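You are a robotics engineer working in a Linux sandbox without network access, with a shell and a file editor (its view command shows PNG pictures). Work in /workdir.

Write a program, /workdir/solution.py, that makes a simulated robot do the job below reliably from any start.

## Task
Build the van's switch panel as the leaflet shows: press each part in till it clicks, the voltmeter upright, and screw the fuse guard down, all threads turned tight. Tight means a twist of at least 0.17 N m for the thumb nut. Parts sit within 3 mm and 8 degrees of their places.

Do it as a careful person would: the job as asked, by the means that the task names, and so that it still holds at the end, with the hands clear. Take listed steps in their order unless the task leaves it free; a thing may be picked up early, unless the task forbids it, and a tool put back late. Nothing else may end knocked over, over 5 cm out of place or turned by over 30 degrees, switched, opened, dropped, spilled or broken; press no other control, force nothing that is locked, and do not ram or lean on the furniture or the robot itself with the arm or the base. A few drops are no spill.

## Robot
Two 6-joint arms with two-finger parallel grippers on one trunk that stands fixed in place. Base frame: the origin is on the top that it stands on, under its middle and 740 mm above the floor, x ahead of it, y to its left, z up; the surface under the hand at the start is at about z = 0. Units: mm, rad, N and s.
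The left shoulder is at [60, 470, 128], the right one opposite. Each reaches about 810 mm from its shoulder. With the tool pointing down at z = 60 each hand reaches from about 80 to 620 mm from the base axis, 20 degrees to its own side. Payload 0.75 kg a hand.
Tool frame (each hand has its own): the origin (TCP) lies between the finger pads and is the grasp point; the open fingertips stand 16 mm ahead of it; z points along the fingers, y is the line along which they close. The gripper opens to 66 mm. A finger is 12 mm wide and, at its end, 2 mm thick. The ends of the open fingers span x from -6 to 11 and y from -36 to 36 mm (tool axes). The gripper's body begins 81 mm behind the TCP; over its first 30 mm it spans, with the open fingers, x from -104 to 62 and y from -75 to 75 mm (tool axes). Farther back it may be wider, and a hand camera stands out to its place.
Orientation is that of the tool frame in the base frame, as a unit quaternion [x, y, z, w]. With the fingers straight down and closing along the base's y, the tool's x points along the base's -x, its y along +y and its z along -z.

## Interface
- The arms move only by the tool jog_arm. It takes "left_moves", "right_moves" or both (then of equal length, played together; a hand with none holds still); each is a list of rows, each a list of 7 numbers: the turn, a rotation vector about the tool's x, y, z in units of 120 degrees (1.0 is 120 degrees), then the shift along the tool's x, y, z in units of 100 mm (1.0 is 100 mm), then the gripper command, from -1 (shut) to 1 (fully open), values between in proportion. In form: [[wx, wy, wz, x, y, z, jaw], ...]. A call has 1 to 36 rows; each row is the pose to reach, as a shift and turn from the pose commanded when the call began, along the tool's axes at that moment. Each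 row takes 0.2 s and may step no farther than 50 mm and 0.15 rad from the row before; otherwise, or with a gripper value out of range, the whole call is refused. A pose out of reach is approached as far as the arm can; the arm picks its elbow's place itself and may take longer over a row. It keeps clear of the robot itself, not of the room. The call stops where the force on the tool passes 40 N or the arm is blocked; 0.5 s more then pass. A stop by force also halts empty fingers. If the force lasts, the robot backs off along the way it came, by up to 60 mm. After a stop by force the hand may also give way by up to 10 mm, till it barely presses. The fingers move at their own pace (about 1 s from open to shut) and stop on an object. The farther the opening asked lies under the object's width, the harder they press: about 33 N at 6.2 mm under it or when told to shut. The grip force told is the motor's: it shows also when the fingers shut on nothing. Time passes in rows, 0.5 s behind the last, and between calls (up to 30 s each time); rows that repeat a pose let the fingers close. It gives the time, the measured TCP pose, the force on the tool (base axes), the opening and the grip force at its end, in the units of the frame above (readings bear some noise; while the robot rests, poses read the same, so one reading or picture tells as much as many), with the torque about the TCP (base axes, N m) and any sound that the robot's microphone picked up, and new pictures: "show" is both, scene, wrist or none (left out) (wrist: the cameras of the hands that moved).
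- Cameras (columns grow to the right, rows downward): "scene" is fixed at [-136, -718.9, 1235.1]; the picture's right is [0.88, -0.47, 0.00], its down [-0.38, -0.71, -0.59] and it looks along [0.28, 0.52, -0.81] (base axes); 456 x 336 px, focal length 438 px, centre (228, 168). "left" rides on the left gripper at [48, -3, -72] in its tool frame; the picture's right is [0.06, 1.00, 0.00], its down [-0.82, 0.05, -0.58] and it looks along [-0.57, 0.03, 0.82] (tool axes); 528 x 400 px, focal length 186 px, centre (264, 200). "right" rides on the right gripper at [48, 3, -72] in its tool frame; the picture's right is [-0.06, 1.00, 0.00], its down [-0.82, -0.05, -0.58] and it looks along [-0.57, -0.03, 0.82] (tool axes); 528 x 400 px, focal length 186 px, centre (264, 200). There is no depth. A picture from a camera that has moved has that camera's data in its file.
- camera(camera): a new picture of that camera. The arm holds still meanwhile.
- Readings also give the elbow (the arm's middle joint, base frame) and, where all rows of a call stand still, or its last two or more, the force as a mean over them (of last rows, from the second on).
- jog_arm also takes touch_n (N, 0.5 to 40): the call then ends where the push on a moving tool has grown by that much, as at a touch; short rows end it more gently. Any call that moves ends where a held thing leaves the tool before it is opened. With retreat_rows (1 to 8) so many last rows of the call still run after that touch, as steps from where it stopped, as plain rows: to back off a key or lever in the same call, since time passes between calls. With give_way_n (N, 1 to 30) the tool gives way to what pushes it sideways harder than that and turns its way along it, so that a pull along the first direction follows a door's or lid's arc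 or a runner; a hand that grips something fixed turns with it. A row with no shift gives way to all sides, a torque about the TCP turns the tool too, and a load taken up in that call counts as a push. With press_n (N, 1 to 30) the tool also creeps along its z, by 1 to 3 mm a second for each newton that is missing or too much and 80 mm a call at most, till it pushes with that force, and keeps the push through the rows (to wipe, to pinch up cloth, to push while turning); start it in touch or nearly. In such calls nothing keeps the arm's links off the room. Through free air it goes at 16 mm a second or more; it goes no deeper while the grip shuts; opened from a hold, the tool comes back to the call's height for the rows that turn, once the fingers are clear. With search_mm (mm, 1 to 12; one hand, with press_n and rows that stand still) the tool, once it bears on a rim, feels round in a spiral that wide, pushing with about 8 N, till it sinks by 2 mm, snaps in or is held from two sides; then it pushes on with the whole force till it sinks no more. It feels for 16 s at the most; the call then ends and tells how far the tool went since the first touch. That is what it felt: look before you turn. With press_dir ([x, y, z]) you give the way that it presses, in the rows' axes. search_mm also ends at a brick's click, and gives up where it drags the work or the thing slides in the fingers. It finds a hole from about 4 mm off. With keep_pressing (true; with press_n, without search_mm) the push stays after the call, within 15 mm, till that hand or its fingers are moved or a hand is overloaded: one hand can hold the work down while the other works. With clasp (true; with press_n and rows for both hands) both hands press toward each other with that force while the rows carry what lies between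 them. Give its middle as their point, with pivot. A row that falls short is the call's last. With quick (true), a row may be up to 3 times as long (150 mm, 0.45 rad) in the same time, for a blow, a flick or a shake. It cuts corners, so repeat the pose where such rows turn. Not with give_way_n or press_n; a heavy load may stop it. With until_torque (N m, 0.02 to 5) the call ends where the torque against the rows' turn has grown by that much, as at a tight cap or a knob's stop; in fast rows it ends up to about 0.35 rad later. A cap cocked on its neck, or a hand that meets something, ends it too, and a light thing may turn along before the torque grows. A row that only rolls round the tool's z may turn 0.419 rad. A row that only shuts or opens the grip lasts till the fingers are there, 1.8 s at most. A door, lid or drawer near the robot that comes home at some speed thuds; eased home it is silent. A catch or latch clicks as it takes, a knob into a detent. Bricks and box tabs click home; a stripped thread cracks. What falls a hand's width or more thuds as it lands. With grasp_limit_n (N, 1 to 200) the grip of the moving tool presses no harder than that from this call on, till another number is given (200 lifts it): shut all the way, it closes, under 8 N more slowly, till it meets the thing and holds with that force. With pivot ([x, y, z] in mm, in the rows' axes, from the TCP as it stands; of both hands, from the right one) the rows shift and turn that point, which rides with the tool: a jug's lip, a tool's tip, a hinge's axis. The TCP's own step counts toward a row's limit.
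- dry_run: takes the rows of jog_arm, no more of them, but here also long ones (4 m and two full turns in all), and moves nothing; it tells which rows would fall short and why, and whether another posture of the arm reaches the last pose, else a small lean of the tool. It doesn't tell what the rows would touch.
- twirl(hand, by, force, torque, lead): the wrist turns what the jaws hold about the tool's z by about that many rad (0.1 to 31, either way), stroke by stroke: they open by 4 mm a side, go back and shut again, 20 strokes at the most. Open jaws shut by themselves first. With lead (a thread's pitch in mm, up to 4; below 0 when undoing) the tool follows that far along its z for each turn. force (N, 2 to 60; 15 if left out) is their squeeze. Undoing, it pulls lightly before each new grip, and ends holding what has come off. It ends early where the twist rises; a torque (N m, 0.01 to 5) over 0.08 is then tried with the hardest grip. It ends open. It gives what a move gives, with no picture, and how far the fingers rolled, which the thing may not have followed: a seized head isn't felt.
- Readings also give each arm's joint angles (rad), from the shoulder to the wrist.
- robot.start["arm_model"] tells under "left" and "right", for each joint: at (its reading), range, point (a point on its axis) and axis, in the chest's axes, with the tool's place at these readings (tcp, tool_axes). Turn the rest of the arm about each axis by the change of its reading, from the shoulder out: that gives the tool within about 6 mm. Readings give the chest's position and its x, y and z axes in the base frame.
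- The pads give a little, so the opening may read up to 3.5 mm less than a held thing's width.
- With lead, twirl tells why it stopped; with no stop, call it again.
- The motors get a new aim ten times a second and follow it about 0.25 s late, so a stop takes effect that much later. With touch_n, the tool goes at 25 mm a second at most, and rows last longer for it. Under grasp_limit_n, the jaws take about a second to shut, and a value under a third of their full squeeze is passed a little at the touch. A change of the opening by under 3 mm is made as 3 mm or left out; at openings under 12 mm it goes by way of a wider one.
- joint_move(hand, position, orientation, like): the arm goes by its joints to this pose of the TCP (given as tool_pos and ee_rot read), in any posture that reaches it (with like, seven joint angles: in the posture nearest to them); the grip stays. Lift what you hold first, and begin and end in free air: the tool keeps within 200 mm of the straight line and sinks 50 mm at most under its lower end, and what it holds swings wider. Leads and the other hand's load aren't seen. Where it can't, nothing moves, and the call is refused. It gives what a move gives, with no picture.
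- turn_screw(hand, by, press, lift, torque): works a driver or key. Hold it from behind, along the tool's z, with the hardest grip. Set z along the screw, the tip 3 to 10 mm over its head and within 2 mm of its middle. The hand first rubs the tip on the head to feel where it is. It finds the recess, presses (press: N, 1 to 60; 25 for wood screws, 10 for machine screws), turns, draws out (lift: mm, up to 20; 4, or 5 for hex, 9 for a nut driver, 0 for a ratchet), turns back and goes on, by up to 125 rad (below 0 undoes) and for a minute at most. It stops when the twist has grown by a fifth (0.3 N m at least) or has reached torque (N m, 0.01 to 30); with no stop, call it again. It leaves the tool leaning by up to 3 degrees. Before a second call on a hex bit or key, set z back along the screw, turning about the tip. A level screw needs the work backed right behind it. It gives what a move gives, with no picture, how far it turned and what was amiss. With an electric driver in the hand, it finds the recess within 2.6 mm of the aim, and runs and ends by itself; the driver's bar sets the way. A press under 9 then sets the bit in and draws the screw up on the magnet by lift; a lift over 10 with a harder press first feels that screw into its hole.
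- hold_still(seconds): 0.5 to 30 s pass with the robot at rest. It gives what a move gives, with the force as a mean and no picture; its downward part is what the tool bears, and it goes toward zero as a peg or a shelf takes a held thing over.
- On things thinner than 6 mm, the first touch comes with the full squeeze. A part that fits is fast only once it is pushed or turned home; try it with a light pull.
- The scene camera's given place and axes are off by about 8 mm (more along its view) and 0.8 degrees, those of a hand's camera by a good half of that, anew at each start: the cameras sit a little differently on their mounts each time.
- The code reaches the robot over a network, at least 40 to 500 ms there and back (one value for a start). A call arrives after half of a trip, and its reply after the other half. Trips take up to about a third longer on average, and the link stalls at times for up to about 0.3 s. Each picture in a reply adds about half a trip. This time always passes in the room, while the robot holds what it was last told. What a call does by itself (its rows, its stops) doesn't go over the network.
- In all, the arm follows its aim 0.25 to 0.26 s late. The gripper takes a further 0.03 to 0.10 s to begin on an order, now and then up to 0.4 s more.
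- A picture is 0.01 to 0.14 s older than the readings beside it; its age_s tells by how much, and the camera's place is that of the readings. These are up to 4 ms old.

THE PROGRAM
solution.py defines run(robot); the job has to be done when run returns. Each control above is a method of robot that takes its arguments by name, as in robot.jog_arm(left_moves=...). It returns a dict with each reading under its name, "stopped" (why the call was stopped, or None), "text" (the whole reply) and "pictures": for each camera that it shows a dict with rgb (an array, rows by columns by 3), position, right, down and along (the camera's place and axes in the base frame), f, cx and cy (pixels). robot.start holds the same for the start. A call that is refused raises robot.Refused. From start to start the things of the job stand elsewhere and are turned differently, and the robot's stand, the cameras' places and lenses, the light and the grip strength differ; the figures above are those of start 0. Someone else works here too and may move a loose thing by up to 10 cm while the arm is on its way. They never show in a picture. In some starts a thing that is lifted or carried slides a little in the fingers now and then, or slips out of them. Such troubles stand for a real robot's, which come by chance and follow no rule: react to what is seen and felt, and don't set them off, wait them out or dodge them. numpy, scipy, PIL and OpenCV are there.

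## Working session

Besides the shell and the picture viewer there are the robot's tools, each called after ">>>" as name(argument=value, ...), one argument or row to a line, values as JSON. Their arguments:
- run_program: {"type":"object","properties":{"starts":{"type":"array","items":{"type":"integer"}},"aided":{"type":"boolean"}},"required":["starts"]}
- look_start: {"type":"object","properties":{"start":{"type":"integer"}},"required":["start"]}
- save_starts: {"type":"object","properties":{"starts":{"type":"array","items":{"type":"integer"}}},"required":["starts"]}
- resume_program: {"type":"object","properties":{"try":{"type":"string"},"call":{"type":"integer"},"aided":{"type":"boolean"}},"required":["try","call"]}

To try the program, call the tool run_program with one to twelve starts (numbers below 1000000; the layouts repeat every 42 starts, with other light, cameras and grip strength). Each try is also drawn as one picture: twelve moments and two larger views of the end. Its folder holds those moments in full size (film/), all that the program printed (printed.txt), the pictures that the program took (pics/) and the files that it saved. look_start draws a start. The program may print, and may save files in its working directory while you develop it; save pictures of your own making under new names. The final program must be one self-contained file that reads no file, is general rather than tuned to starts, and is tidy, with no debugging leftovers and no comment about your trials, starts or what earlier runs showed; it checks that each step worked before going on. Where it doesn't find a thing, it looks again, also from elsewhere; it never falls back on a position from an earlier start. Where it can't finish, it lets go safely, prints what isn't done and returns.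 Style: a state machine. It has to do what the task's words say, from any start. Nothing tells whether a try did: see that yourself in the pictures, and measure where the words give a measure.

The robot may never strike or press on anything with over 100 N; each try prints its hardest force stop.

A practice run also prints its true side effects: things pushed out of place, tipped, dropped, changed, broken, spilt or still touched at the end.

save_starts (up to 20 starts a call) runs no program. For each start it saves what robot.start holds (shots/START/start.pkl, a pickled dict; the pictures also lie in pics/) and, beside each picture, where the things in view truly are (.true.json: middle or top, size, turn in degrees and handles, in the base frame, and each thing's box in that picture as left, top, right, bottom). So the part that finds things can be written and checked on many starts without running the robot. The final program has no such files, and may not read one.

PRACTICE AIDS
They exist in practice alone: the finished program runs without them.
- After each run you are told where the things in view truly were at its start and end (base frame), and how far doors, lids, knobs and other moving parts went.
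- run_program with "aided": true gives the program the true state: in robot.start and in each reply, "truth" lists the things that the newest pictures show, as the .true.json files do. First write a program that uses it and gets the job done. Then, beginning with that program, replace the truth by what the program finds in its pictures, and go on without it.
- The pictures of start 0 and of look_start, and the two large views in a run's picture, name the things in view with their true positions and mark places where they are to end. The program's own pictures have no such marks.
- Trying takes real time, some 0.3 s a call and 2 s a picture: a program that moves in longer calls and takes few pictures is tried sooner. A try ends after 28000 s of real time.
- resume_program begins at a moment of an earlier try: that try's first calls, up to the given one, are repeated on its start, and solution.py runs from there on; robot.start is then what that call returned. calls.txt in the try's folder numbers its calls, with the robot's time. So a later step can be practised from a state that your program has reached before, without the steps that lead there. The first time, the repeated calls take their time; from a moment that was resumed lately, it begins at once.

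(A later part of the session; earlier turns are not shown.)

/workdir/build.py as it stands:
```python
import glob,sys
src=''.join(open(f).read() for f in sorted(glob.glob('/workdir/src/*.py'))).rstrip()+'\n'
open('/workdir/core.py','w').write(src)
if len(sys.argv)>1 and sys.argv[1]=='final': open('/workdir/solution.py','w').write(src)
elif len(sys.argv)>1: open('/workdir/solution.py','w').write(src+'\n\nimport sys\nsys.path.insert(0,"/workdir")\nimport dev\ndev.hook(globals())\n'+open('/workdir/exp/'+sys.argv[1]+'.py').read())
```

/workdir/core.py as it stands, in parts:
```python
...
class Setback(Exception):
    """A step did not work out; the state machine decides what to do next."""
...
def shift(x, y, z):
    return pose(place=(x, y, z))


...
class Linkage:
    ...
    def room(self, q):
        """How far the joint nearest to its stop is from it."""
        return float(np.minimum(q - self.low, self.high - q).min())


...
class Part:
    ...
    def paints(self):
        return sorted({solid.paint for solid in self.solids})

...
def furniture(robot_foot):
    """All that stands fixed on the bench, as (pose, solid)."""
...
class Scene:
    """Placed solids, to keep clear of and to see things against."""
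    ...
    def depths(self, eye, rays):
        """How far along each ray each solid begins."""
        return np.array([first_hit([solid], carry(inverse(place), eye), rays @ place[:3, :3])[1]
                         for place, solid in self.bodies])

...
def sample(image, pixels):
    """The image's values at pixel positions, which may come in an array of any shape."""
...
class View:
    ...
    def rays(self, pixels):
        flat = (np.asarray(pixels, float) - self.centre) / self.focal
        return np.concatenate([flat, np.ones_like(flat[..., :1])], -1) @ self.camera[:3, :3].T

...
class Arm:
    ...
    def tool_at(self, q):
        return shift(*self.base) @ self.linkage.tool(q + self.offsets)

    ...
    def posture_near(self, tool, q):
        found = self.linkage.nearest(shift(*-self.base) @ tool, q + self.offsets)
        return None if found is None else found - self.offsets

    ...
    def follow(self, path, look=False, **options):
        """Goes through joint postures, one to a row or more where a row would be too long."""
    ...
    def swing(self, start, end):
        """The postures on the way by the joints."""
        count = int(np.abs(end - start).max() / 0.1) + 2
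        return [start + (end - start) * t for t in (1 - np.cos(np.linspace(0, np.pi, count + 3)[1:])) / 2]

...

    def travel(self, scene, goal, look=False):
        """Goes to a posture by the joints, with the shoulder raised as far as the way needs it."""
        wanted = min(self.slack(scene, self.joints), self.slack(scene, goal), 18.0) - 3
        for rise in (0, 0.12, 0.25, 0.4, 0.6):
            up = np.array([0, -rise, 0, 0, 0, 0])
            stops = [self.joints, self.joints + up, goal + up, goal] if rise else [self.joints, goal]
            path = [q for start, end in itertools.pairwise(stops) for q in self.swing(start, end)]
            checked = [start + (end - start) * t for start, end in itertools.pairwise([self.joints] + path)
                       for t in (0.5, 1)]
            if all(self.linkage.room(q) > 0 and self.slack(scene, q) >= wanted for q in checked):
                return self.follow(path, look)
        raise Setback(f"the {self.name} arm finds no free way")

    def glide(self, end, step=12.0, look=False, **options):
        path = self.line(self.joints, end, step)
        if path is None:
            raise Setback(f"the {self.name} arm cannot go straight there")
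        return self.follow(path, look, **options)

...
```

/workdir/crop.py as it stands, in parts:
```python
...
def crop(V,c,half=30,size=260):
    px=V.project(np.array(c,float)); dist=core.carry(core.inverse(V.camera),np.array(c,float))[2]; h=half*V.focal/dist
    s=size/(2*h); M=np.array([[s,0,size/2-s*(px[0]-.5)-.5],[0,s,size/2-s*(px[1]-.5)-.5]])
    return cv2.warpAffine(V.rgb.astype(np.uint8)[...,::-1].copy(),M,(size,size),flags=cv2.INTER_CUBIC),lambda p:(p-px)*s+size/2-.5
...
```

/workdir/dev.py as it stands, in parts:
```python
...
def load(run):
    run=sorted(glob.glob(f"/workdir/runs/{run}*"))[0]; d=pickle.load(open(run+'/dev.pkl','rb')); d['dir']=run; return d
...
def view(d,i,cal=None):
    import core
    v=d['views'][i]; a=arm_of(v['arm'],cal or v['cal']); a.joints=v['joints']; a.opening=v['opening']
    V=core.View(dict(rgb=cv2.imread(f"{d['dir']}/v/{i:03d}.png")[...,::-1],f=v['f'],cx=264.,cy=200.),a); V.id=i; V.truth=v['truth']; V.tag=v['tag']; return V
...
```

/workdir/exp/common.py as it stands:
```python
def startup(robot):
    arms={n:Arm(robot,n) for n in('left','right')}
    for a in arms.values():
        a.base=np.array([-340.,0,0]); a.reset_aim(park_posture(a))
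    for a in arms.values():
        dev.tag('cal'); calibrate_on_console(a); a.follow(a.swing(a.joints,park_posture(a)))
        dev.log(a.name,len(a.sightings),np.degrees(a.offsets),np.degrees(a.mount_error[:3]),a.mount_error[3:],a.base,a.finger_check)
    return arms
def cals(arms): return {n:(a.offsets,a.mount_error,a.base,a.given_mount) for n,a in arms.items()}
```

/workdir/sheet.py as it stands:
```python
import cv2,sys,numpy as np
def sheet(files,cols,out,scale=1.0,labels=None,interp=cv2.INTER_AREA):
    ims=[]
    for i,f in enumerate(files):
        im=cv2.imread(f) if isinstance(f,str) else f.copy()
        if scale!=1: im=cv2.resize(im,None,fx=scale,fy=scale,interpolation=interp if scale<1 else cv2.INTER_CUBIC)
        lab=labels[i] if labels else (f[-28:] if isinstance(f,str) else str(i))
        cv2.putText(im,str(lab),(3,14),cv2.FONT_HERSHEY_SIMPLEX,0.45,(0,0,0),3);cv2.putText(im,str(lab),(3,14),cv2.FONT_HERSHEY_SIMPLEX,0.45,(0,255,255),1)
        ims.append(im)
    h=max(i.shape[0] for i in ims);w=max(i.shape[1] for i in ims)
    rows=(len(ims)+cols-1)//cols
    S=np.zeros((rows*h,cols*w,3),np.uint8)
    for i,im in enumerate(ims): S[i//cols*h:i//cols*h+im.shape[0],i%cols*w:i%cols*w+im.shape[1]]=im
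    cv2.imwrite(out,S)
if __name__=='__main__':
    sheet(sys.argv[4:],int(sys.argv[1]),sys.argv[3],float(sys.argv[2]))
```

>>> run_program(
  starts=[2,3,4,5,7,8,9,10,11,12],
  aided=true,
)

```text
start 2: the program ran to its end; ended at 489 s after 100 calls; force stops 0; side effects: none; picture: runs/012_start2/film.png
truly, at the start (base frame, mm): fuse guard middle [405.0, -330.0, 18.0], turned -88.0 degrees; rocker module middle [206.0, -40.0, 21.0], turned 111.0 degrees; rocker module middle [195.0, 183.0, 20.0], turned -168.0 degrees; rocker module middle [303.0, 280.0, 21.0], turned -175.0 degrees; rocker module middle [255.0, 424.0, 17.0], turned 101.0 degrees; blade fuse middle [467.0, 233.0, 12.0], turned -54.0 degrees; blade fuse middle [395.0, 378.0, 12.0], turned 118.0 degrees; blade fuse middle [381.0, 278.0, 12.0], turned -102.0 degrees; blade fuse middle [400.0, 207.0, 12.0], turned -24.0 degrees; voltmeter middle [267.0, -303.0, 26.0], turned -16.0 degrees; charging module middle [333.0, -322.0, 26.0], turned 10.0 degrees; outlet module middle [193.0, -298.0, 26.0], turned 95.0 degrees; dimmer knob middle [238.0, -226.0, 17.0], turned 5.0 degrees; thumb nut middle [225.0, -166.0, 16.0], turned -131.0 degrees; thumb nut middle [198.0, -115.0, 16.0], turned -90.0 degrees; switch console middle [340.0, -20.0, 45.0], turned -90.0 degrees
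truly, at the end (base frame, mm): fuse guard middle [405.0, -330.0, 18.0], turned -88.0 degrees; rocker module middle [206.0, -40.0, 21.0], turned 111.0 degrees; rocker module middle [195.0, 183.0, 20.0], turned -168.0 degrees; rocker module middle [303.0, 280.0, 21.0], turned -175.0 degrees; rocker module middle [255.0, 424.0, 17.0], turned 101.0 degrees; blade fuse middle [467.0, 233.0, 12.0], turned -54.0 degrees; blade fuse middle [395.0, 378.0, 12.0], turned 118.0 degrees; blade fuse middle [400.0, 207.0, 12.0], turned -24.0 degrees; voltmeter middle [267.0, -303.0, 26.0], turned -16.0 degrees; charging module middle [333.0, -322.0, 26.0], turned 10.0 degrees; outlet module middle [193.0, -298.0, 26.0], turned 95.0 degrees; dimmer knob middle [238.0, -226.0, 17.0], turned 5.0 degrees; thumb nut middle [225.0, -166.0, 16.0], turned -131.0 degrees; thumb nut middle [198.0, -115.0, 16.0], turned -90.0 degrees; orange t-shirt middle [398.0, -757.0, 32.0], its own corners (two of the hem, then the upper outer ends) [[337.0, -761.0, 2.0], [390.0, -755.0, 1.0], [431.0, -858.0, 1.0], [347.0, -682.0, 1.0]], the middle of its top edge [481.0, -766.0, 3.0], 18% lying open

start 3: the program ran to its end; ended at 473 s after 96 calls; force stops 0; side effects: none; picture: runs/012_start3/film.png
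truly, at the start (base frame, mm): fuse guard middle [406.0, -409.0, 18.0], turned 72.0 degrees; rocker module middle [308.0, 378.0, 21.0], turned 44.0 degrees; rocker module middle [195.0, 246.0, 21.0], turned -67.0 degrees; rocker module middle [298.0, 303.0, 21.0], turned 96.0 degrees; rocker module middle [409.0, 285.0, 21.0], turned 154.0 degrees; blade fuse middle [185.0, 178.0, 7.0], turned -91.0 degrees; blade fuse middle [181.0, 56.0, 7.0], turned -53.0 degrees; blade fuse middle [411.0, 369.0, 12.0], turned 81.0 degrees; blade fuse middle [388.0, 407.0, 12.0], turned 106.0 degrees; voltmeter middle [163.0, -171.0, 16.0], turned -85.0 degrees; charging module middle [220.0, -392.0, 26.0], turned -76.0 degrees; outlet module middle [379.0, -248.0, 26.0], turned 67.0 degrees; dimmer knob middle [302.0, -442.0, 17.0], turned 65.0 degrees; thumb nut middle [223.0, -252.0, 16.0], turned 58.0 degrees; thumb nut middle [439.0, -267.0, 16.0], turned 3.0 degrees; switch console middle [340.0, -20.0, 45.0], turned -90.0 degrees
truly, at the end (base frame, mm): fuse guard middle [406.0, -409.0, 18.0], turned 72.0 degrees; rocker module middle [308.0, 378.0, 21.0], turned 44.0 degrees; rocker module middle [409.0, 285.0, 21.0], turned 154.0 degrees; blade fuse middle [181.0, 56.0, 7.0], turned -53.0 degrees; blade fuse middle [411.0, 369.0, 12.0], turned 81.0 degrees; blade fuse middle [388.0, 407.0, 12.0], turned 106.0 degrees; voltmeter middle [163.0, -171.0, 16.0], turned -85.0 degrees; charging module middle [220.0, -392.0, 26.0], turned -76.0 degrees; outlet module middle [379.0, -248.0, 26.0], turned 67.0 degrees; dimmer knob middle [302.0, -442.0, 17.0], turned 65.0 degrees; thumb nut middle [223.0, -252.0, 16.0], turned 58.0 degrees; thumb nut middle [439.0, -267.0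, 16.0], turned 3.0 degrees; orange t-shirt middle [398.0, -757.0, 32.0], its own corners (two of the hem, then the upper outer ends) [[337.0, -761.0, 2.0], [390.0, -755.0, 1.0], [431.0, -858.0, 1.0], [347.0, -682.0, 1.0]], the middle of its top edge [481.0, -766.0, 3.0], 18% lying open

start 4: the program crashed; ended at 266 s after 60 calls; force stops 0; side effects: none; picture: runs/012_start4/film.png
truly, at the start (base frame, mm): fuse guard middle [405.0, -280.0, 18.0], turned -88.0 degrees; rocker module middle [386.0, 335.0, 21.0], turned -3.0 degrees; rocker module middle [211.0, 272.0, 21.0], turned -50.0 degrees; rocker module middle [257.0, 344.0, 21.0], turned -13.0 degrees; rocker module middle [200.0, 41.0, 21.0], turned 45.0 degrees; blade fuse middle [417.0, 415.0, 12.0], turned -164.0 degrees; blade fuse middle [325.0, 445.0, 12.0], turned 10.0 degrees; blade fuse middle [283.0, 475.0, 10.0], turned -179.0 degrees; blade fuse middle [190.0, 466.0, 7.0], turned -179.0 degrees; voltmeter middle [225.0, -314.0, 26.0], turned 69.0 degrees; charging module middle [223.0, -394.0, 26.0], turned 42.0 degrees; outlet module middle [323.0, -212.0, 26.0], turned -151.0 degrees; dimmer knob middle [191.0, -173.0, 17.0], turned 135.0 degrees; thumb nut middle [461.0, -269.0, 16.0], turned -161.0 degrees; thumb nut middle [469.0, -320.0, 16.0], turned -131.0 degrees; switch console middle [340.0, 30.0, 45.0], turned -90.0 degrees
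truly, at the end (base frame, mm): fuse guard middle [405.0, -280.0, 18.0], turned -88.0 degrees; rocker module middle [211.0, 272.0, 21.0], turned -50.0 degrees; rocker module middle [257.0, 344.0, 21.0], turned -13.0 degrees; blade fuse middle [190.0, 466.0, 7.0], turned -179.0 degrees; voltmeter middle [225.0, -314.0, 26.0], turned 69.0 degrees; charging module middle [223.0, -394.0, 26.0], turned 42.0 degrees; outlet module middle [323.0, -212.0, 26.0], turned -151.0 degrees; dimmer knob middle [191.0, -173.0, 17.0], turned 135.0 degrees; thumb nut middle [461.0, -269.0, 16.0], turned -161.0 degrees; thumb nut middle [469.0, -320.0, 16.0], turned -131.0 degrees; orange t-shirt middle [398.0, -707.0, 32.0], its own corners (two of the hem, then the upper outer ends) [[337.0, -711.0, 2.0], [390.0, -705.0, 1.0], [431.0, -808.0, 1.0], [347.0, -632.0, 1.0]], the middle of its top edge [481.0, -716.0, 3.0], 18% lying open
Traceback (most recent call last):
  File "solution.py", line 934, in run
    a.travel(scene,park_posture(a))
    ~~~~~~~~^^^^^^^^^^^^^^^^^^^^^^^
  File "solution.py", line 810, in travel
    raise Setback(f"the {self.name} arm finds no free way")
<run_path>.Setback: the left arm finds no free way

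start 5: the program ran to its end; ended at 509 s after 99 calls; force stops 0; side effects: none; picture: runs/012_start5/film.png
truly, at the start (base frame, mm): fuse guard middle [405.0, -330.0, 18.0], turned -88.0 degrees; rocker module middle [440.0, 375.0, 21.0], turned 75.0 degrees; rocker module middle [198.0, 69.0, 21.0], turned -4.0 degrees; rocker module middle [177.0, 266.0, 17.0], turned 162.0 degrees; rocker module middle [420.0, 217.0, 21.0], turned 18.0 degrees; blade fuse middle [240.0, 348.0, 12.0], turned 57.0 degrees; blade fuse middle [296.0, 185.0, 12.0], turned -64.0 degrees; blade fuse middle [245.0, 69.0, 12.0], turned -42.0 degrees; voltmeter middle [489.0, -343.0, 16.0], turned -77.0 degrees; charging module middle [336.0, -419.0, 26.0], turned 77.0 degrees; outlet module middle [238.0, -284.0, 26.0], turned 39.0 degrees; dimmer knob middle [313.0, -274.0, 17.0], turned -175.0 degrees; thumb nut middle [464.0, -278.0, 16.0], turned -87.0 degrees; thumb nut middle [195.0, -432.0, 16.0], turned 123.0 degrees; switch console middle [340.0, -20.0, 45.0], turned -90.0 degrees; switch kit board middle [330.0, -20.0, 11.0], turned -90.0 degrees
truly, at the end (base frame, mm): fuse guard middle [405.0, -330.0, 18.0], turned -88.0 degrees; rocker module middle [440.0, 375.0, 21.0], turned 75.0 degrees; rocker module middle [198.0, 69.0, 21.0], turned -4.0 degrees; rocker module middle [177.0, 266.0, 17.0], turned 162.0 degrees; rocker module middle [420.0, 217.0, 21.0], turned 18.0 degrees; blade fuse middle [240.0, 348.0, 12.0], turned 57.0 degrees; blade fuse middle [296.0, 185.0, 12.0], turned -64.0 degrees; blade fuse middle [191.0, 198.0, 12.0], turned 108.0 degrees; voltmeter middle [489.0, -343.0, 16.0], turned -77.0 degrees; outlet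 module middle [238.0, -284.0, 26.0], turned 39.0 degrees; thumb nut middle [195.0, -432.0, 16.0], turned 123.0 degrees; orange t-shirt middle [398.0, -757.0, 32.0], its own corners (two of the hem, then the upper outer ends) [[337.0, -761.0, 2.0], [390.0, -755.0, 1.0], [431.0, -858.0, 1.0], [347.0, -682.0, 1.0]], the middle of its top edge [481.0, -766.0, 3.0], 18% lying open; switch console middle [340.0, -20.0, 45.0], turned -90.0 degrees; switch kit board middle [330.0, -20.0, 11.0], turned -90.0 degrees

start 7: the program ran to its end; ended at 485 s after 104 calls; force stops 0; side effects: none; picture: runs/012_start7/film.png
truly, at the start (base frame, mm): fuse guard middle [439.0, -391.0, 18.0], turned 70.0 degrees; rocker module middle [193.0, -75.0, 21.0], turned -122.0 degrees; rocker module middle [223.0, 168.0, 21.0], turned 38.0 degrees; rocker module middle [175.0, 245.0, 17.0], turned 172.0 degrees; rocker module middle [289.0, 245.0, 21.0], turned 112.0 degrees; blade fuse middle [272.0, 159.0, 12.0], turned 0.0 degrees; blade fuse middle [423.0, 265.0, 12.0], turned -27.0 degrees; blade fuse middle [177.0, 403.0, 3.0], turned 165.0 degrees; blade fuse middle [388.0, 279.0, 12.0], turned 28.0 degrees; voltmeter middle [213.0, -353.0, 26.0], turned 7.0 degrees; charging module middle [231.0, -427.0, 26.0], turned -100.0 degrees; outlet module middle [305.0, -306.0, 26.0], turned -119.0 degrees; dimmer knob middle [191.0, 28.0, 17.0], turned 60.0 degrees; thumb nut middle [281.0, -461.0, 9.0], turned -22.0 degrees; thumb nut middle [301.0, -399.0, 16.0], turned -108.0 degrees; switch console middle [340.0, -20.0, 45.0], turned -90.0 degrees
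truly, at the end (base frame, mm): fuse guard middle [439.0, -391.0, 18.0], turned 70.0 degrees; rocker module middle [193.0, -75.0, 21.0], turned -122.0 degrees; rocker module middle [223.0, 168.0, 21.0], turned 38.0 degrees; rocker module middle [175.0, 245.0, 17.0], turned 172.0 degrees; rocker module middle [289.0, 245.0, 21.0], turned 112.0 degrees; blade fuse middle [272.0, 159.0, 12.0], turned 0.0 degrees; blade fuse middle [423.0, 265.0, 12.0], turned -27.0 degrees; blade fuse middle [177.0, 403.0, 3.0], turned 165.0 degrees; blade fuse middle [388.0, 279.0, 12.0], turned 28.0 degrees; voltmeter middle [213.0, -353.0, 26.0], turned 7.0 degrees; charging module middle [231.0, -427.0, 26.0], turned -100.0 degrees; outlet module middle [305.0, -306.0, 26.0], turned -119.0 degrees; dimmer knob middle [191.0, 28.0, 17.0], turned 60.0 degrees; thumb nut middle [281.0, -461.0, 9.0], turned -22.0 degrees; thumb nut middle [301.0, -399.0, 16.0], turned -108.0 degrees; orange t-shirt middle [398.0, -757.0, 32.0], its own corners (two of the hem, then the upper outer ends) [[337.0, -761.0, 2.0], [390.0, -755.0, 1.0], [431.0, -858.0, 1.0], [347.0, -682.0, 1.0]], the middle of its top edge [481.0, -766.0, 3.0], 18% lying open

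start 8: the program crashed; ended at 274 s after 59 calls; force stops 0; side effects: none; picture: runs/012_start8/film.png
truly, at the start (base frame, mm): fuse guard middle [295.0, -321.0, 18.0], turned -178.0 degrees; rocker module middle [175.0, 256.0, 15.0], turned -180.0 degrees; rocker module middle [448.0, 290.0, 21.0], turned -64.0 degrees; rocker module middle [223.0, 190.0, 21.0], turned -151.0 degrees; rocker module middle [176.0, 389.0, 17.0], turned -163.0 degrees; blade fuse middle [187.0, 46.0, 10.0], turned -43.0 degrees; blade fuse middle [225.0, 307.0, 12.0], turned -18.0 degrees; blade fuse middle [213.0, 130.0, 12.0], turned -4.0 degrees; blade fuse middle [361.0, 353.0, 12.0], turned 25.0 degrees; voltmeter middle [211.0, -5.0, 26.0], turned 166.0 degrees; charging module middle [242.0, -482.0, 16.0], turned 175.0 degrees; dimmer knob middle [194.0, -382.0, 17.0], turned 124.0 degrees; thumb nut middle [181.0, -437.0, 10.0], turned 44.0 degrees; thumb nut middle [325.0, -386.0, 16.0], turned -90.0 degrees; switch console middle [340.0, -20.0, 45.0], turned -90.0 degrees; switch kit board middle [330.0, -20.0, 11.0], turned -90.0 degrees
truly, at the end (base frame, mm): fuse guard middle [295.0, -321.0, 18.0], turned -178.0 degrees; rocker module middle [175.0, 256.0, 15.0], turned -180.0 degrees; rocker module middle [448.0, 290.0, 21.0], turned -64.0 degrees; rocker module middle [280.0, 189.0, 21.0], turned -153.0 degrees; blade fuse middle [187.0, 46.0, 10.0], turned -43.0 degrees; blade fuse middle [213.0, 130.0, 12.0], turned -4.0 degrees; blade fuse middle [361.0, 353.0, 12.0], turned 25.0 degrees; voltmeter middle [211.0, -5.0, 26.0], turned 166.0 degrees; charging module middle [242.0, -482.0, 16.0], turned 175.0 degrees; outlet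 module middle [461.0, -384.0, 26.0], turned 174.0 degrees; dimmer knob middle [194.0, -382.0, 17.0], turned 124.0 degrees; thumb nut middle [181.0, -437.0, 10.0], turned 44.0 degrees; thumb nut middle [325.0, -386.0, 16.0], turned -90.0 degrees; switch kit board middle [330.0, -20.0, 11.0], turned -90.0 degrees; switch console middle [340.0, -20.0, 45.0], turned -90.0 degrees; orange t-shirt middle [398.0, -757.0, 32.0], its own corners (two of the hem, then the upper outer ends) [[337.0, -761.0, 2.0], [390.0, -755.0, 1.0], [431.0, -858.0, 1.0], [347.0, -682.0, 1.0]], the middle of its top edge [481.0, -766.0, 3.0], 18% lying open
Traceback (most recent call last):
  File "solution.py", line 934, in run
    a.travel(scene,park_posture(a))
    ~~~~~~~~^^^^^^^^^^^^^^^^^^^^^^^
  File "solution.py", line 810, in travel
    raise Setback(f"the {self.name} arm finds no free way")
<run_path>.Setback: the left arm finds no free way

start 9: the program ran to its end; ended at 458 s after 97 calls; force stops 0; side effects: none; picture: runs/012_start9/film.png
truly, at the start (base frame, mm): rocker module middle [376.0, 308.0, 21.0], turned 3.0 degrees; rocker module middle [297.0, 343.0, 21.0], turned -22.0 degrees; rocker module middle [394.0, 399.0, 21.0], turned -106.0 degrees; rocker module middle [251.0, 194.0, 21.0], turned -138.0 degrees; blade fuse middle [464.0, 246.0, 12.0], turned 176.0 degrees; blade fuse middle [253.0, 290.0, 12.0], turned -118.0 degrees; blade fuse middle [234.0, 364.0, 12.0], turned 60.0 degrees; blade fuse middle [347.0, 405.0, 12.0], turned -16.0 degrees; voltmeter middle [379.0, -290.0, 26.0], turned -114.0 degrees; charging module middle [221.0, -422.0, 26.0], turned 53.0 degrees; outlet module middle [206.0, -258.0, 26.0], turned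 -18.0 degrees; dimmer knob middle [206.0, -85.0, 17.0], turned 21.0 degrees; thumb nut middle [315.0, -262.0, 16.0], turned 171.0 degrees; thumb nut middle [351.0, -434.0, 16.0], turned -166.0 degrees; switch console middle [340.0, -20.0, 45.0], turned -90.0 degrees; switch kit board middle [330.0, -20.0, 11.0], turned -90.0 degrees
truly, at the end (base frame, mm): fuse guard middle [456.0, -403.0, 18.0], turned 106.0 degrees; rocker module middle [376.0, 308.0, 21.0], turned 3.0 degrees; rocker module middle [297.0, 343.0, 21.0], turned -22.0 degrees; rocker module middle [394.0, 399.0, 21.0], turned -106.0 degrees; rocker module middle [251.0, 194.0, 21.0], turned -138.0 degrees; blade fuse middle [464.0, 246.0, 12.0], turned 176.0 degrees; blade fuse middle [253.0, 290.0, 12.0], turned -118.0 degrees; blade fuse middle [234.0, 364.0, 12.0], turned 60.0 degrees; blade fuse middle [347.0, 405.0, 12.0], turned -16.0 degrees; voltmeter middle [394.0, -313.0, 25.0], turned -142.0 degrees; charging module middle [221.0, -422.0, 26.0], turned 53.0 degrees; outlet module middle [206.0, -258.0, 26.0], turned -18.0 degrees; dimmer knob middle [206.0, -85.0, 17.0], turned 21.0 degrees; thumb nut middle [315.0, -262.0, 16.0], turned 171.0 degrees; thumb nut middle [351.0, -434.0, 16.0], turned -166.0 degrees; orange t-shirt middle [398.0, -757.0, 32.0], its own corners (two of the hem, then the upper outer ends) [[337.0, -761.0, 2.0], [390.0, -755.0, 1.0], [431.0, -858.0, 1.0], [347.0, -682.0, 1.0]], the middle of its top edge [481.0, -766.0, 3.0], 18% lying open

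start 10: the program ran to its end; ended at 492 s after 98 calls; force stops 0; side effects: none; picture: runs/012_start10/film.png
truly, at the start (base frame, mm): fuse guard middle [368.0, -497.0, 18.0], turned 124.0 degrees; rocker module middle [229.0, -8.0, 21.0], turned -12.0 degrees; rocker module middle [192.0, 194.0, 20.0], turned 100.0 degrees; rocker module middle [433.0, 338.0, 21.0], turned -48.0 degrees; rocker module middle [213.0, 125.0, 21.0], turned 37.0 degrees; blade fuse middle [173.0, 24.0, 3.0], turned 119.0 degrees; blade fuse middle [375.0, 357.0, 12.0], turned -64.0 degrees; blade fuse middle [447.0, 255.0, 12.0], turned 32.0 degrees; blade fuse middle [222.0, 55.0, 12.0], turned -102.0 degrees; voltmeter middle [219.0, -72.0, 26.0], turned -174.0 degrees; charging module middle [206.0, -472.0, 26.0], turned -37.0 degrees; outlet module middle [210.0, -357.0, 26.0], turned 160.0 degrees; dimmer knob middle [264.0, -398.0, 17.0], turned 93.0 degrees; thumb nut middle [482.0, -350.0, 12.0], turned 94.0 degrees; thumb nut middle [235.0, -174.0, 16.0], turned -93.0 degrees; switch console middle [340.0, -70.0, 45.0], turned -90.0 degrees
truly, at the end (base frame, mm): fuse guard middle [368.0, -497.0, 18.0], turned 124.0 degrees; rocker module middle [230.0, -9.0, 21.0], turned -12.0 degrees; rocker module middle [192.0, 194.0, 20.0], turned 100.0 degrees; rocker module middle [433.0, 338.0, 21.0], turned -48.0 degrees; rocker module middle [213.0, 125.0, 21.0], turned 37.0 degrees; blade fuse middle [173.0, 24.0, 3.0], turned 119.0 degrees; blade fuse middle [222.0, 55.0, 12.0], turned -102.0 degrees; voltmeter middle [219.0, -72.0, 26.0], turned -173.0 degrees; charging module middle [206.0, -472.0, 26.0], turned -37.0 degrees; outlet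 module middle [210.0, -357.0, 26.0], turned 160.0 degrees; dimmer knob middle [264.0, -398.0, 17.0], turned 93.0 degrees; thumb nut middle [482.0, -350.0, 12.0], turned 94.0 degrees; thumb nut middle [235.0, -174.0, 16.0], turned -93.0 degrees; orange t-shirt middle [398.0, -807.0, 32.0], its own corners (two of the hem, then the upper outer ends) [[337.0, -811.0, 2.0], [390.0, -805.0, 1.0], [431.0, -908.0, 1.0], [347.0, -732.0, 1.0]], the middle of its top edge [481.0, -816.0, 3.0], 18% lying open

start 11: the program ran to its end; ended at 474 s after 101 calls; force stops 0; side effects: none; picture: runs/012_start11/film.png
truly, at the start (base frame, mm): fuse guard middle [398.0, -305.0, 18.0], turned 82.0 degrees; rocker module middle [421.0, 236.0, 21.0], turned -141.0 degrees; rocker module middle [201.0, 370.0, 21.0], turned -85.0 degrees; rocker module middle [295.0, 365.0, 21.0], turned -154.0 degrees; rocker module middle [231.0, 70.0, 21.0], turned -38.0 degrees; blade fuse middle [264.0, 319.0, 12.0], turned -93.0 degrees; voltmeter middle [153.0, -350.0, 16.0], turned -94.0 degrees; charging module middle [298.0, -424.0, 26.0], turned -110.0 degrees; outlet module middle [322.0, -326.0, 26.0], turned -169.0 degrees; dimmer knob middle [491.0, -315.0, 12.0], turned 94.0 degrees; thumb nut middle [199.0, -258.0, 16.0], turned -91.0 degrees; thumb nut middle [184.0, -78.0, 12.0], turned 143.0 degrees; switch console middle [340.0, -20.0, 45.0], turned -90.0 degrees; switch kit board middle [330.0, -20.0, 11.0], turned -90.0 degrees; switch panel leaflet middle [603.0, 31.0, 133.0], turned -90.0 degrees
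truly, at the end (base frame, mm): fuse guard middle [398.0, -305.0, 18.0], turned 82.0 degrees; rocker module middle [421.0, 236.0, 21.0], turned -141.0 degrees; rocker module middle [201.0, 370.0, 21.0], turned -85.0 degrees; rocker module middle [294.0, 416.0, 19.0], turned 105.0 degrees; rocker module middle [231.0, 70.0, 21.0], turned -38.0 degrees; blade fuse middle [220.0, 457.0, 3.0], turned -162.0 degrees; voltmeter middle [153.0, -350.0, 16.0], turned -94.0 degrees; charging module middle [298.0, -424.0, 26.0], turned -110.0 degrees; outlet module middle [322.0, -326.0, 26.0], turned -169.0 degrees; dimmer knob middle [491.0, -315.0, 12.0], turned 94.0 degrees; thumb nut middle [199.0, -258.0, 16.0], turned -91.0 degrees; thumb nut middle [184.0, -78.0, 12.0], turned 143.0 degrees; orange t-shirt middle [398.0, -757.0, 32.0], its own corners (two of the hem, then the upper outer ends) [[337.0, -761.0, 2.0], [390.0, -755.0, 1.0], [431.0, -858.0, 1.0], [347.0, -682.0, 1.0]], the middle of its top edge [481.0, -766.0, 3.0], 18% lying open
truly, parts that move: label printer cover turns from 0 (shut) to 110 (open) degrees: -0 at the start, -0 to -0 on the way, -0 at the end

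start 12: the program ran to its end; ended at 459 s after 98 calls; force stops 0; side effects: none; picture: runs/012_start12/film.png
truly, at the start (base frame, mm): fuse guard middle [478.0, -352.0, 17.0], turned 38.0 degrees; rocker module middle [284.0, 215.0, 21.0], turned -80.0 degrees; rocker module middle [426.0, 385.0, 21.0], turned -35.0 degrees; rocker module middle [391.0, 301.0, 21.0], turned -27.0 degrees; rocker module middle [244.0, 354.0, 21.0], turned 96.0 degrees; blade fuse middle [467.0, 220.0, 12.0], turned 13.0 degrees; blade fuse middle [300.0, 329.0, 12.0], turned -74.0 degrees; blade fuse middle [436.0, 301.0, 12.0], turned 78.0 degrees; voltmeter middle [277.0, -445.0, 26.0], turned -147.0 degrees; charging module middle [193.0, -131.0, 26.0], turned 10.0 degrees; outlet module middle [198.0, -299.0, 26.0], turned 171.0 degrees; dimmer knob middle [233.0, 18.0, 17.0], turned 115.0 degrees; thumb nut middle [287.0, -296.0, 16.0], turned 96.0 degrees; thumb nut middle [358.0, -421.0, 16.0], turned -90.0 degrees; switch console middle [340.0, -20.0, 45.0], turned -90.0 degrees; switch kit board middle [330.0, -20.0, 11.0], turned -90.0 degrees
truly, at the end (base frame, mm): fuse guard middle [478.0, -352.0, 17.0], turned 38.0 degrees; rocker module middle [284.0, 215.0, 21.0], turned -80.0 degrees; rocker module middle [426.0, 385.0, 21.0], turned -35.0 degrees; rocker module middle [391.0, 301.0, 21.0], turned -27.0 degrees; rocker module middle [244.0, 354.0, 21.0], turned 96.0 degrees; blade fuse middle [467.0, 220.0, 12.0], turned 13.0 degrees; blade fuse middle [300.0, 329.0, 12.0], turned -74.0 degrees; blade fuse middle [436.0, 301.0, 12.0], turned 78.0 degrees; voltmeter middle [277.0, -445.0, 26.0], turned -147.0 degrees; charging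 module middle [193.0, -131.0, 26.0], turned 10.0 degrees; outlet module middle [198.0, -299.0, 26.0], turned 171.0 degrees; dimmer knob middle [233.0, 18.0, 17.0], turned 115.0 degrees; thumb nut middle [287.0, -296.0, 16.0], turned 96.0 degrees; thumb nut middle [358.0, -421.0, 16.0], turned -90.0 degrees; orange t-shirt middle [398.0, -757.0, 32.0], its own corners (two of the hem, then the upper outer ends) [[337.0, -761.0, 2.0], [390.0, -755.0, 1.0], [431.0, -858.0, 1.0], [347.0, -682.0, 1.0]], the middle of its top edge [481.0, -766.0, 3.0], 18% lying open
```

```bash
cd /workdir
cat runs/012*/log.txt | cut -c1-200; ls src
```

```text
left 9 [-0.86  0.02  0.12  1.8   1.02 -2.58] [-0.51  0.17  0.05] [-2.56 -2.39 -4.41] [-338.75   70.67    6.12] (array([ 3.85, -0.12, 16.  ]), 64.46384465289373)
right 10 [ 0.77  0.12 -0.33 -2.43  1.66 -1.1 ] [-0.14  0.41 -0.36] [-1.74  1.22  2.41] [-335.97   72.41    4.26] (array([ 4.02,  0.09, 16.  ]), 64.40828725144183)
left 10 [ 0.31 -0.05  0.25 -1.77 -0.45 -0.22] [-0.    0.24  0.06] [ 0.92 -5.23  5.25] [-342.16   17.19    5.58] (array([ 3.74, -0.14, 16.  ]), 64.63768183913247)
right 10 [ 0.77 -0.16  0.36 -2.73 -0.43  1.22] [ 0.37 -0.08  0.17] [1.86 1.48 7.84] [-340.82   22.86    5.47] (array([ 3.77,  0.12, 16.  ]), 64.76234384355084)
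left 10 [-0.06 -0.19  0.07  0.72 -0.03 -5.98] [ 0.37  0.35 -0.49] [ 0.67 -3.21  6.54] [-338.65   21.74    5.58] (array([ 4.14,  0.28, 16.  ]), 64.26428978018136)
right 10 [ 0.32  0.05 -0.48 -0.64  2.82 -1.57] [0.01 0.67 0.14] [-0.09 -0.06 -4.13] [-332.3    20.87    3.79] (array([ 3.86, -0.04, 16.  ]), 64.54696708143346)
left 10 [ 0.34 -0.05  0.08 -1.52  1.23  1.7 ] [-0.2   0.33 -0.6 ] [-6.32 -0.6   9.51] [-336.22   17.85    5.41] (array([ 3.84, -0.24, 16.  ]), 64.62277836003227)
right 10 [ 0.25 -0.12 -0.05 -0.8   0.56  1.69] [ 0.08  0.08 -0.04] [-0.79  1.02  1.84] [-338.49   20.66    4.83] (array([ 3.8 ,  0.32, 16.  ]), 64.62039699727853)
left 10 [ 0.78  0.63 -0.86 -3.68 -0.81 -1.36] [ 0.12  0.14 -0.09] [-2.16  0.48 -2.52] [-349.24   15.16    4.45] (array([ 3.69, -0.08, 16.  ]), 64.7752657983745)
right 10 [ 0.13 -0.02  0.49 -1.92 -0.7   4.88] [0.18 0.19 0.02] [ 6.65  1.37 -2.99] [-342.96   23.96    6.17] (array([ 3.95,  0.61, 16.  ]), 64.59773359815816)
left 10 [-0.16 -0.27  0.27  0.56 -0.74 -2.84] [0.23 0.05 0.07] [ 5.37 -0.23  8.28] [-341.18  -29.65    5.37] (array([ 3.83,  0.16, 16.  ]), 64.55569055199011)
right 10 [-0.37  0.02 -0.01  0.65 -0.86  1.49] [ 0.13 -0.17  0.34] [-1.42  3.33 -4.37] [-344.28  -29.79    6.03] (array([ 4.14,  0.3 , 16.  ]), 64.16165994366114)
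the left arm finds no free way blade fuse [ 77. 385.  12.]
left 10 [-0.21 -0.14  0.45 -0.06  0.24  0.18] [-0.01 -0.35 -0.38] [ 0.28  1.21 -1.98] [-338.6    19.03    6.29] (array([ 3.88, -0.18, 16.  ]), 64.42610503843716)
right 10 [ 1.33 -0.06 -0.35 -3.24 -2.16 -1.65] [ 0.1   0.02 -0.4 ] [-3.92 -3.04  0.99] [-347.39   20.5     4.23] (array([ 3.61,  0.  , 16.  ]), 64.49071173461667)
left 10 [-0.81 -0.44  0.1   4.17  3.28  1.95] [-0.22 -0.42 -0.56] [-2.97 -1.3   0.81] [-324.3    25.33    5.03] (array([ 3.96, -0.2 , 16.  ]), 64.31342202613918)
right 10 [-0.16  0.08 -0.13  0.   -0.5   0.33] [-0.03  0.24  0.58] [-2.08 -3.24 -3.01] [-343.22   20.96    5.78] (array([ 3.97,  0.27, 16.  ]), 64.29610260971212)
left 10 [ 0.06 -0.03  0.28 -1.    1.07 -1.44] [ 0.31  0.3  -0.49] [ 2.77 -0.24 -6.57] [-337.33   18.13    6.08] (array([ 4.01,  0.07, 16.  ]), 64.47459313544583)
right 10 [-0.37 -0.59  0.44  1.8   1.22  3.76] [ 0.14 -0.13 -0.16] [ 0.1   1.19 -5.97] [-332.78   18.39    5.27] (array([ 3.88,  0.3 , 16.  ]), 64.47490792552867)
the left arm finds no free way blade fuse [-127.  150.   12.]
the left arm finds no free way blade fuse [-127.  150.   12.]
the left arm finds no free way blade fuse [ 21. 373.  12.]
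the left arm finds no free way blade fuse [ 21. 373.  12.]
the left arm finds no free way blade fuse [ 21. 373.  12.]
the left arm finds no free way voltmeter [-129.   15.   26.]
the left arm finds no free way voltmeter [-129.   15.   26.]
the left arm finds no free way voltmeter [-129.   15.   26.]
left 10 [-0.66 -0.46  0.09  2.76  1.82 -4.34] [-0.04  0.27 -0.41] [ 2.41  2.64 -5.  ] [-332.01   23.41    4.61] (array([ 3.91,  0.2 , 16.  ]), 64.48149068627154)
right 10 [-0.82 -0.19  0.17  2.28 -0.06 -3.05] [0.18 0.12 0.13] [ 4.88 -2.73  5.53] [-340.29   18.79    5.68] (array([ 3.81,  0.01, 16.  ]), 64.47054034862371)
a_base.py
b_kit.py
c_scene.py
d_view.py
f_arm.py
g_look.py
```

```bash
cd /workdir && python3 - <<'E'
s=open('src/f_arm.py').read()
old=s[s.index("    def travel(self"):s.index("    def glide(self")]
new='''    def raised(self, q, height):
        """A posture with the hand higher up: straight above, or else by the shoulder alone."""
        above = self.posture_near(shift(0, 0, height) @ self.tool_at(q), q)
        if above is not None and self.linkage.room(above) > 0.03 and above[4] > 0.2:
            return above
        return q - (0, height / 500, 0, 0, 0, 0)

    def travel(self, scene, goal, look=False):
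        """Goes to a posture by the joints, with the hand raised as far as the way needs it."""
        wanted = min(self.slack(scene, self.joints) - 2, self.slack(scene, goal) - 2, 14.0)
        ways = []
        for height in (0, 40, 80, 130, 200):
            stops = [self.joints, self.raised(self.joints, height), self.raised(goal, height), goal]
            path = [q for start, end in itertools.pairwise(stops) if np.abs(end - start).max() > 0.01
                    for q in self.swing(start, end)] + [goal]
            ways.append((min(self.slack(scene, start + (end - start) * t)
                             for start, end in itertools.pairwise([self.joints] + path) for t in (0.5, 1)), path))
            if ways[-1][0] >= wanted:
                break
        slack, path = max(ways, key=lambda way: way[0])
        if slack < min(wanted, 3.0):
            raise Setback(f"the {self.name} arm finds no free way")
        return self.follow(path, look)

'''
s=s.replace(old,new); open('src/f_arm.py','w').write(s)
E
python3 build.py; cat > t7.py <<'E'
import dev,time,numpy as np,cv2
from core import *
for r in('012_start2','012_start3','012_start9','012_start10'):
    d=dev.load(r); F=furniture(-d['O']); sc=Scene(F); paints=np.array([s.paint for _,s in F])
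    for arm in('left','right'):
        rows=[]
        for v in d['views']:
            if v['arm']!=arm or v['tag']=='cal': continue
            V=dev.view(d,v['id']); px=np.mgrid[4:528:8,4:400:8].reshape(2,-1).T+.5; D=sc.depths(V.camera[:3,3],V.rays(px)); lab=np.where(np.isfinite(D.min(0))&(sample(V.free,px)>.9),paints[D.argmin(0)],'none'); c=sample(V.rgb,px)
            rows.append([np.median(c[lab==p],0) if (lab==p).sum()>40 else [np.nan]*3 for p in('table','mat','white')])
        rows=np.array(rows); print(r,arm,' | '.join(f"{np.nanmedian(x[:,1]):.0f} ({np.nanmin(x[:,1]):.0f}-{np.nanmax(x[:,1]):.0f}) r/g {np.nanmedian(x[:,0]/x[:,1]):.3f}+-{np.nanstd(x[:,0]/x[:,1]):.3f} b/g {np.nanmedian(x[:,2]/x[:,1]):.3f}+-{np.nanstd(x[:,2]/x[:,1]):.3f}" for x in rows.transpose(1,0,2)))
E
python3 t7.py
```

```text
012_start2 left 168 (142-185) r/g 1.012+-0.003 b/g 0.908+-0.004 | 111 (95-129) r/g 0.907+-0.006 b/g 1.024+-0.008 | 225 (189-254) r/g 1.019+-0.009 b/g 0.901+-0.014
012_start2 right 157 (125-179) r/g 1.024+-0.006 b/g 0.918+-0.012 | 115 (75-148) r/g 0.918+-0.015 b/g 1.030+-0.017 | 227 (170-255) r/g 1.026+-0.013 b/g 0.917+-0.026
012_start3 left 152 (116-176) r/g 0.976+-0.003 b/g 0.931+-0.003 | 101 (81-119) r/g 0.869+-0.011 b/g 1.049+-0.012 | 215 (178-248) r/g 1.000+-0.004 b/g 0.907+-0.005
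012_start3 right 146 (112-168) r/g 0.946+-0.008 b/g 0.961+-0.004 | 110 (84-124) r/g 0.841+-0.007 b/g 1.098+-0.008 | 226 (196-254) r/g 0.973+-0.003 b/g 0.941+-0.003
012_start9 left 156 (141-174) r/g 0.913+-0.003 b/g 1.044+-0.004 | 100 (84-126) r/g 0.814+-0.012 b/g 1.191+-0.015 | 216 (184-234) r/g 0.941+-0.005 b/g 1.011+-0.005
012_start9 right 136 (118-161) r/g 0.952+-0.010 b/g 1.022+-0.006 | 104 (76-123) r/g 0.842+-0.007 b/g 1.171+-0.010 | 206 (182-227) r/g 0.977+-0.004 b/g 0.995+-0.003
012_start10 left 190 (142-218) r/g 1.005+-0.003 b/g 0.958+-0.003 | 133 (75-159) r/g 0.907+-0.022 b/g 1.073+-0.019 | 243 (216-255) r/g 0.996+-0.014 b/g 0.955+-0.018
012_start10 right 183 (139-219) r/g 1.033+-0.005 b/g 0.941+-0.004 | 142 (80-168) r/g 0.929+-0.018 b/g 1.061+-0.018 | 254 (202-255) r/g 1.000+-0.021 b/g 0.984+-0.033
```

```bash
cd /workdir && cat > t8.py <<'E'
import dev,time,numpy as np,cv2,glob,pickle
from core import *
from sheet import sheet
REF={'table':(160,160,160),'mat':(100,112,127),'white':(228,225,220)}
out=[]
for r in ['011_start1']+[p.split('/')[1] for p in sorted(glob.glob('runs/012*'))]:
    d=pickle.load(open(f'runs/{r}/dev.pkl','rb')); d['dir']='runs/'+r; F=furniture(-d['O']); sc=Scene(F); paints=np.array([s.paint for _,s in F])
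    for v in d['views']:
        if isinstance(v['tag'],str): continue
        V=dev.view(d,v['id']); px=np.mgrid[4:528:8,4:400:8].reshape(2,-1).T+.5; D=sc.depths(V.camera[:3,3],V.rays(px)); lab=np.where(np.isfinite(D.min(0))&(sample(V.free,px)>.9),paints[D.argmin(0)],'none'); c=sample(V.rgb,px)
        g=np.median(np.vstack([np.array(REF[p])/c[lab==p] for p in REF]),0)
        V.rgb=(V.rgb*g).clip(0,255).astype(np.float32)
        from crop import crop
        h={'blade fuse':15,'thumb nut':18,'dimmer knob':18}.get(v['tag'][0],28)
        out.append((v['tag'][0],r,v['id'],crop(V,v['tag'][1],h,72)[0],g))
pickle.dump(out,open('/tmp/crops.pkl','wb'))
E
python3 t8.py; python3 - <<'E'
import pickle,cv2,numpy as np
out=pickle.load(open('/tmp/crops.pkl','rb'))
def grid(ims,cols):
    ims=ims+[ims[0]*0]*(-len(ims)%cols); return np.vstack([np.hstack(ims[i:i+cols]) for i in range(0,len(ims),cols)])
cv2.imwrite('/workdir/view/a.png',grid([o[3] for n in('blade fuse','rocker module') for o in out if o[0]==n],21))
cv2.imwrite('/workdir/view/b.png',grid([o[3] for n in('voltmeter','charging module','outlet module','dimmer knob','thumb nut','fuse guard') for o in out if o[0]==n],21))
E
```

```text
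/workdir/t8.py:11: RuntimeWarning: divide by zero encountered in divide
  g=np.median(np.vstack([np.array(REF[p])/c[lab==p] for p in REF]),0)
```

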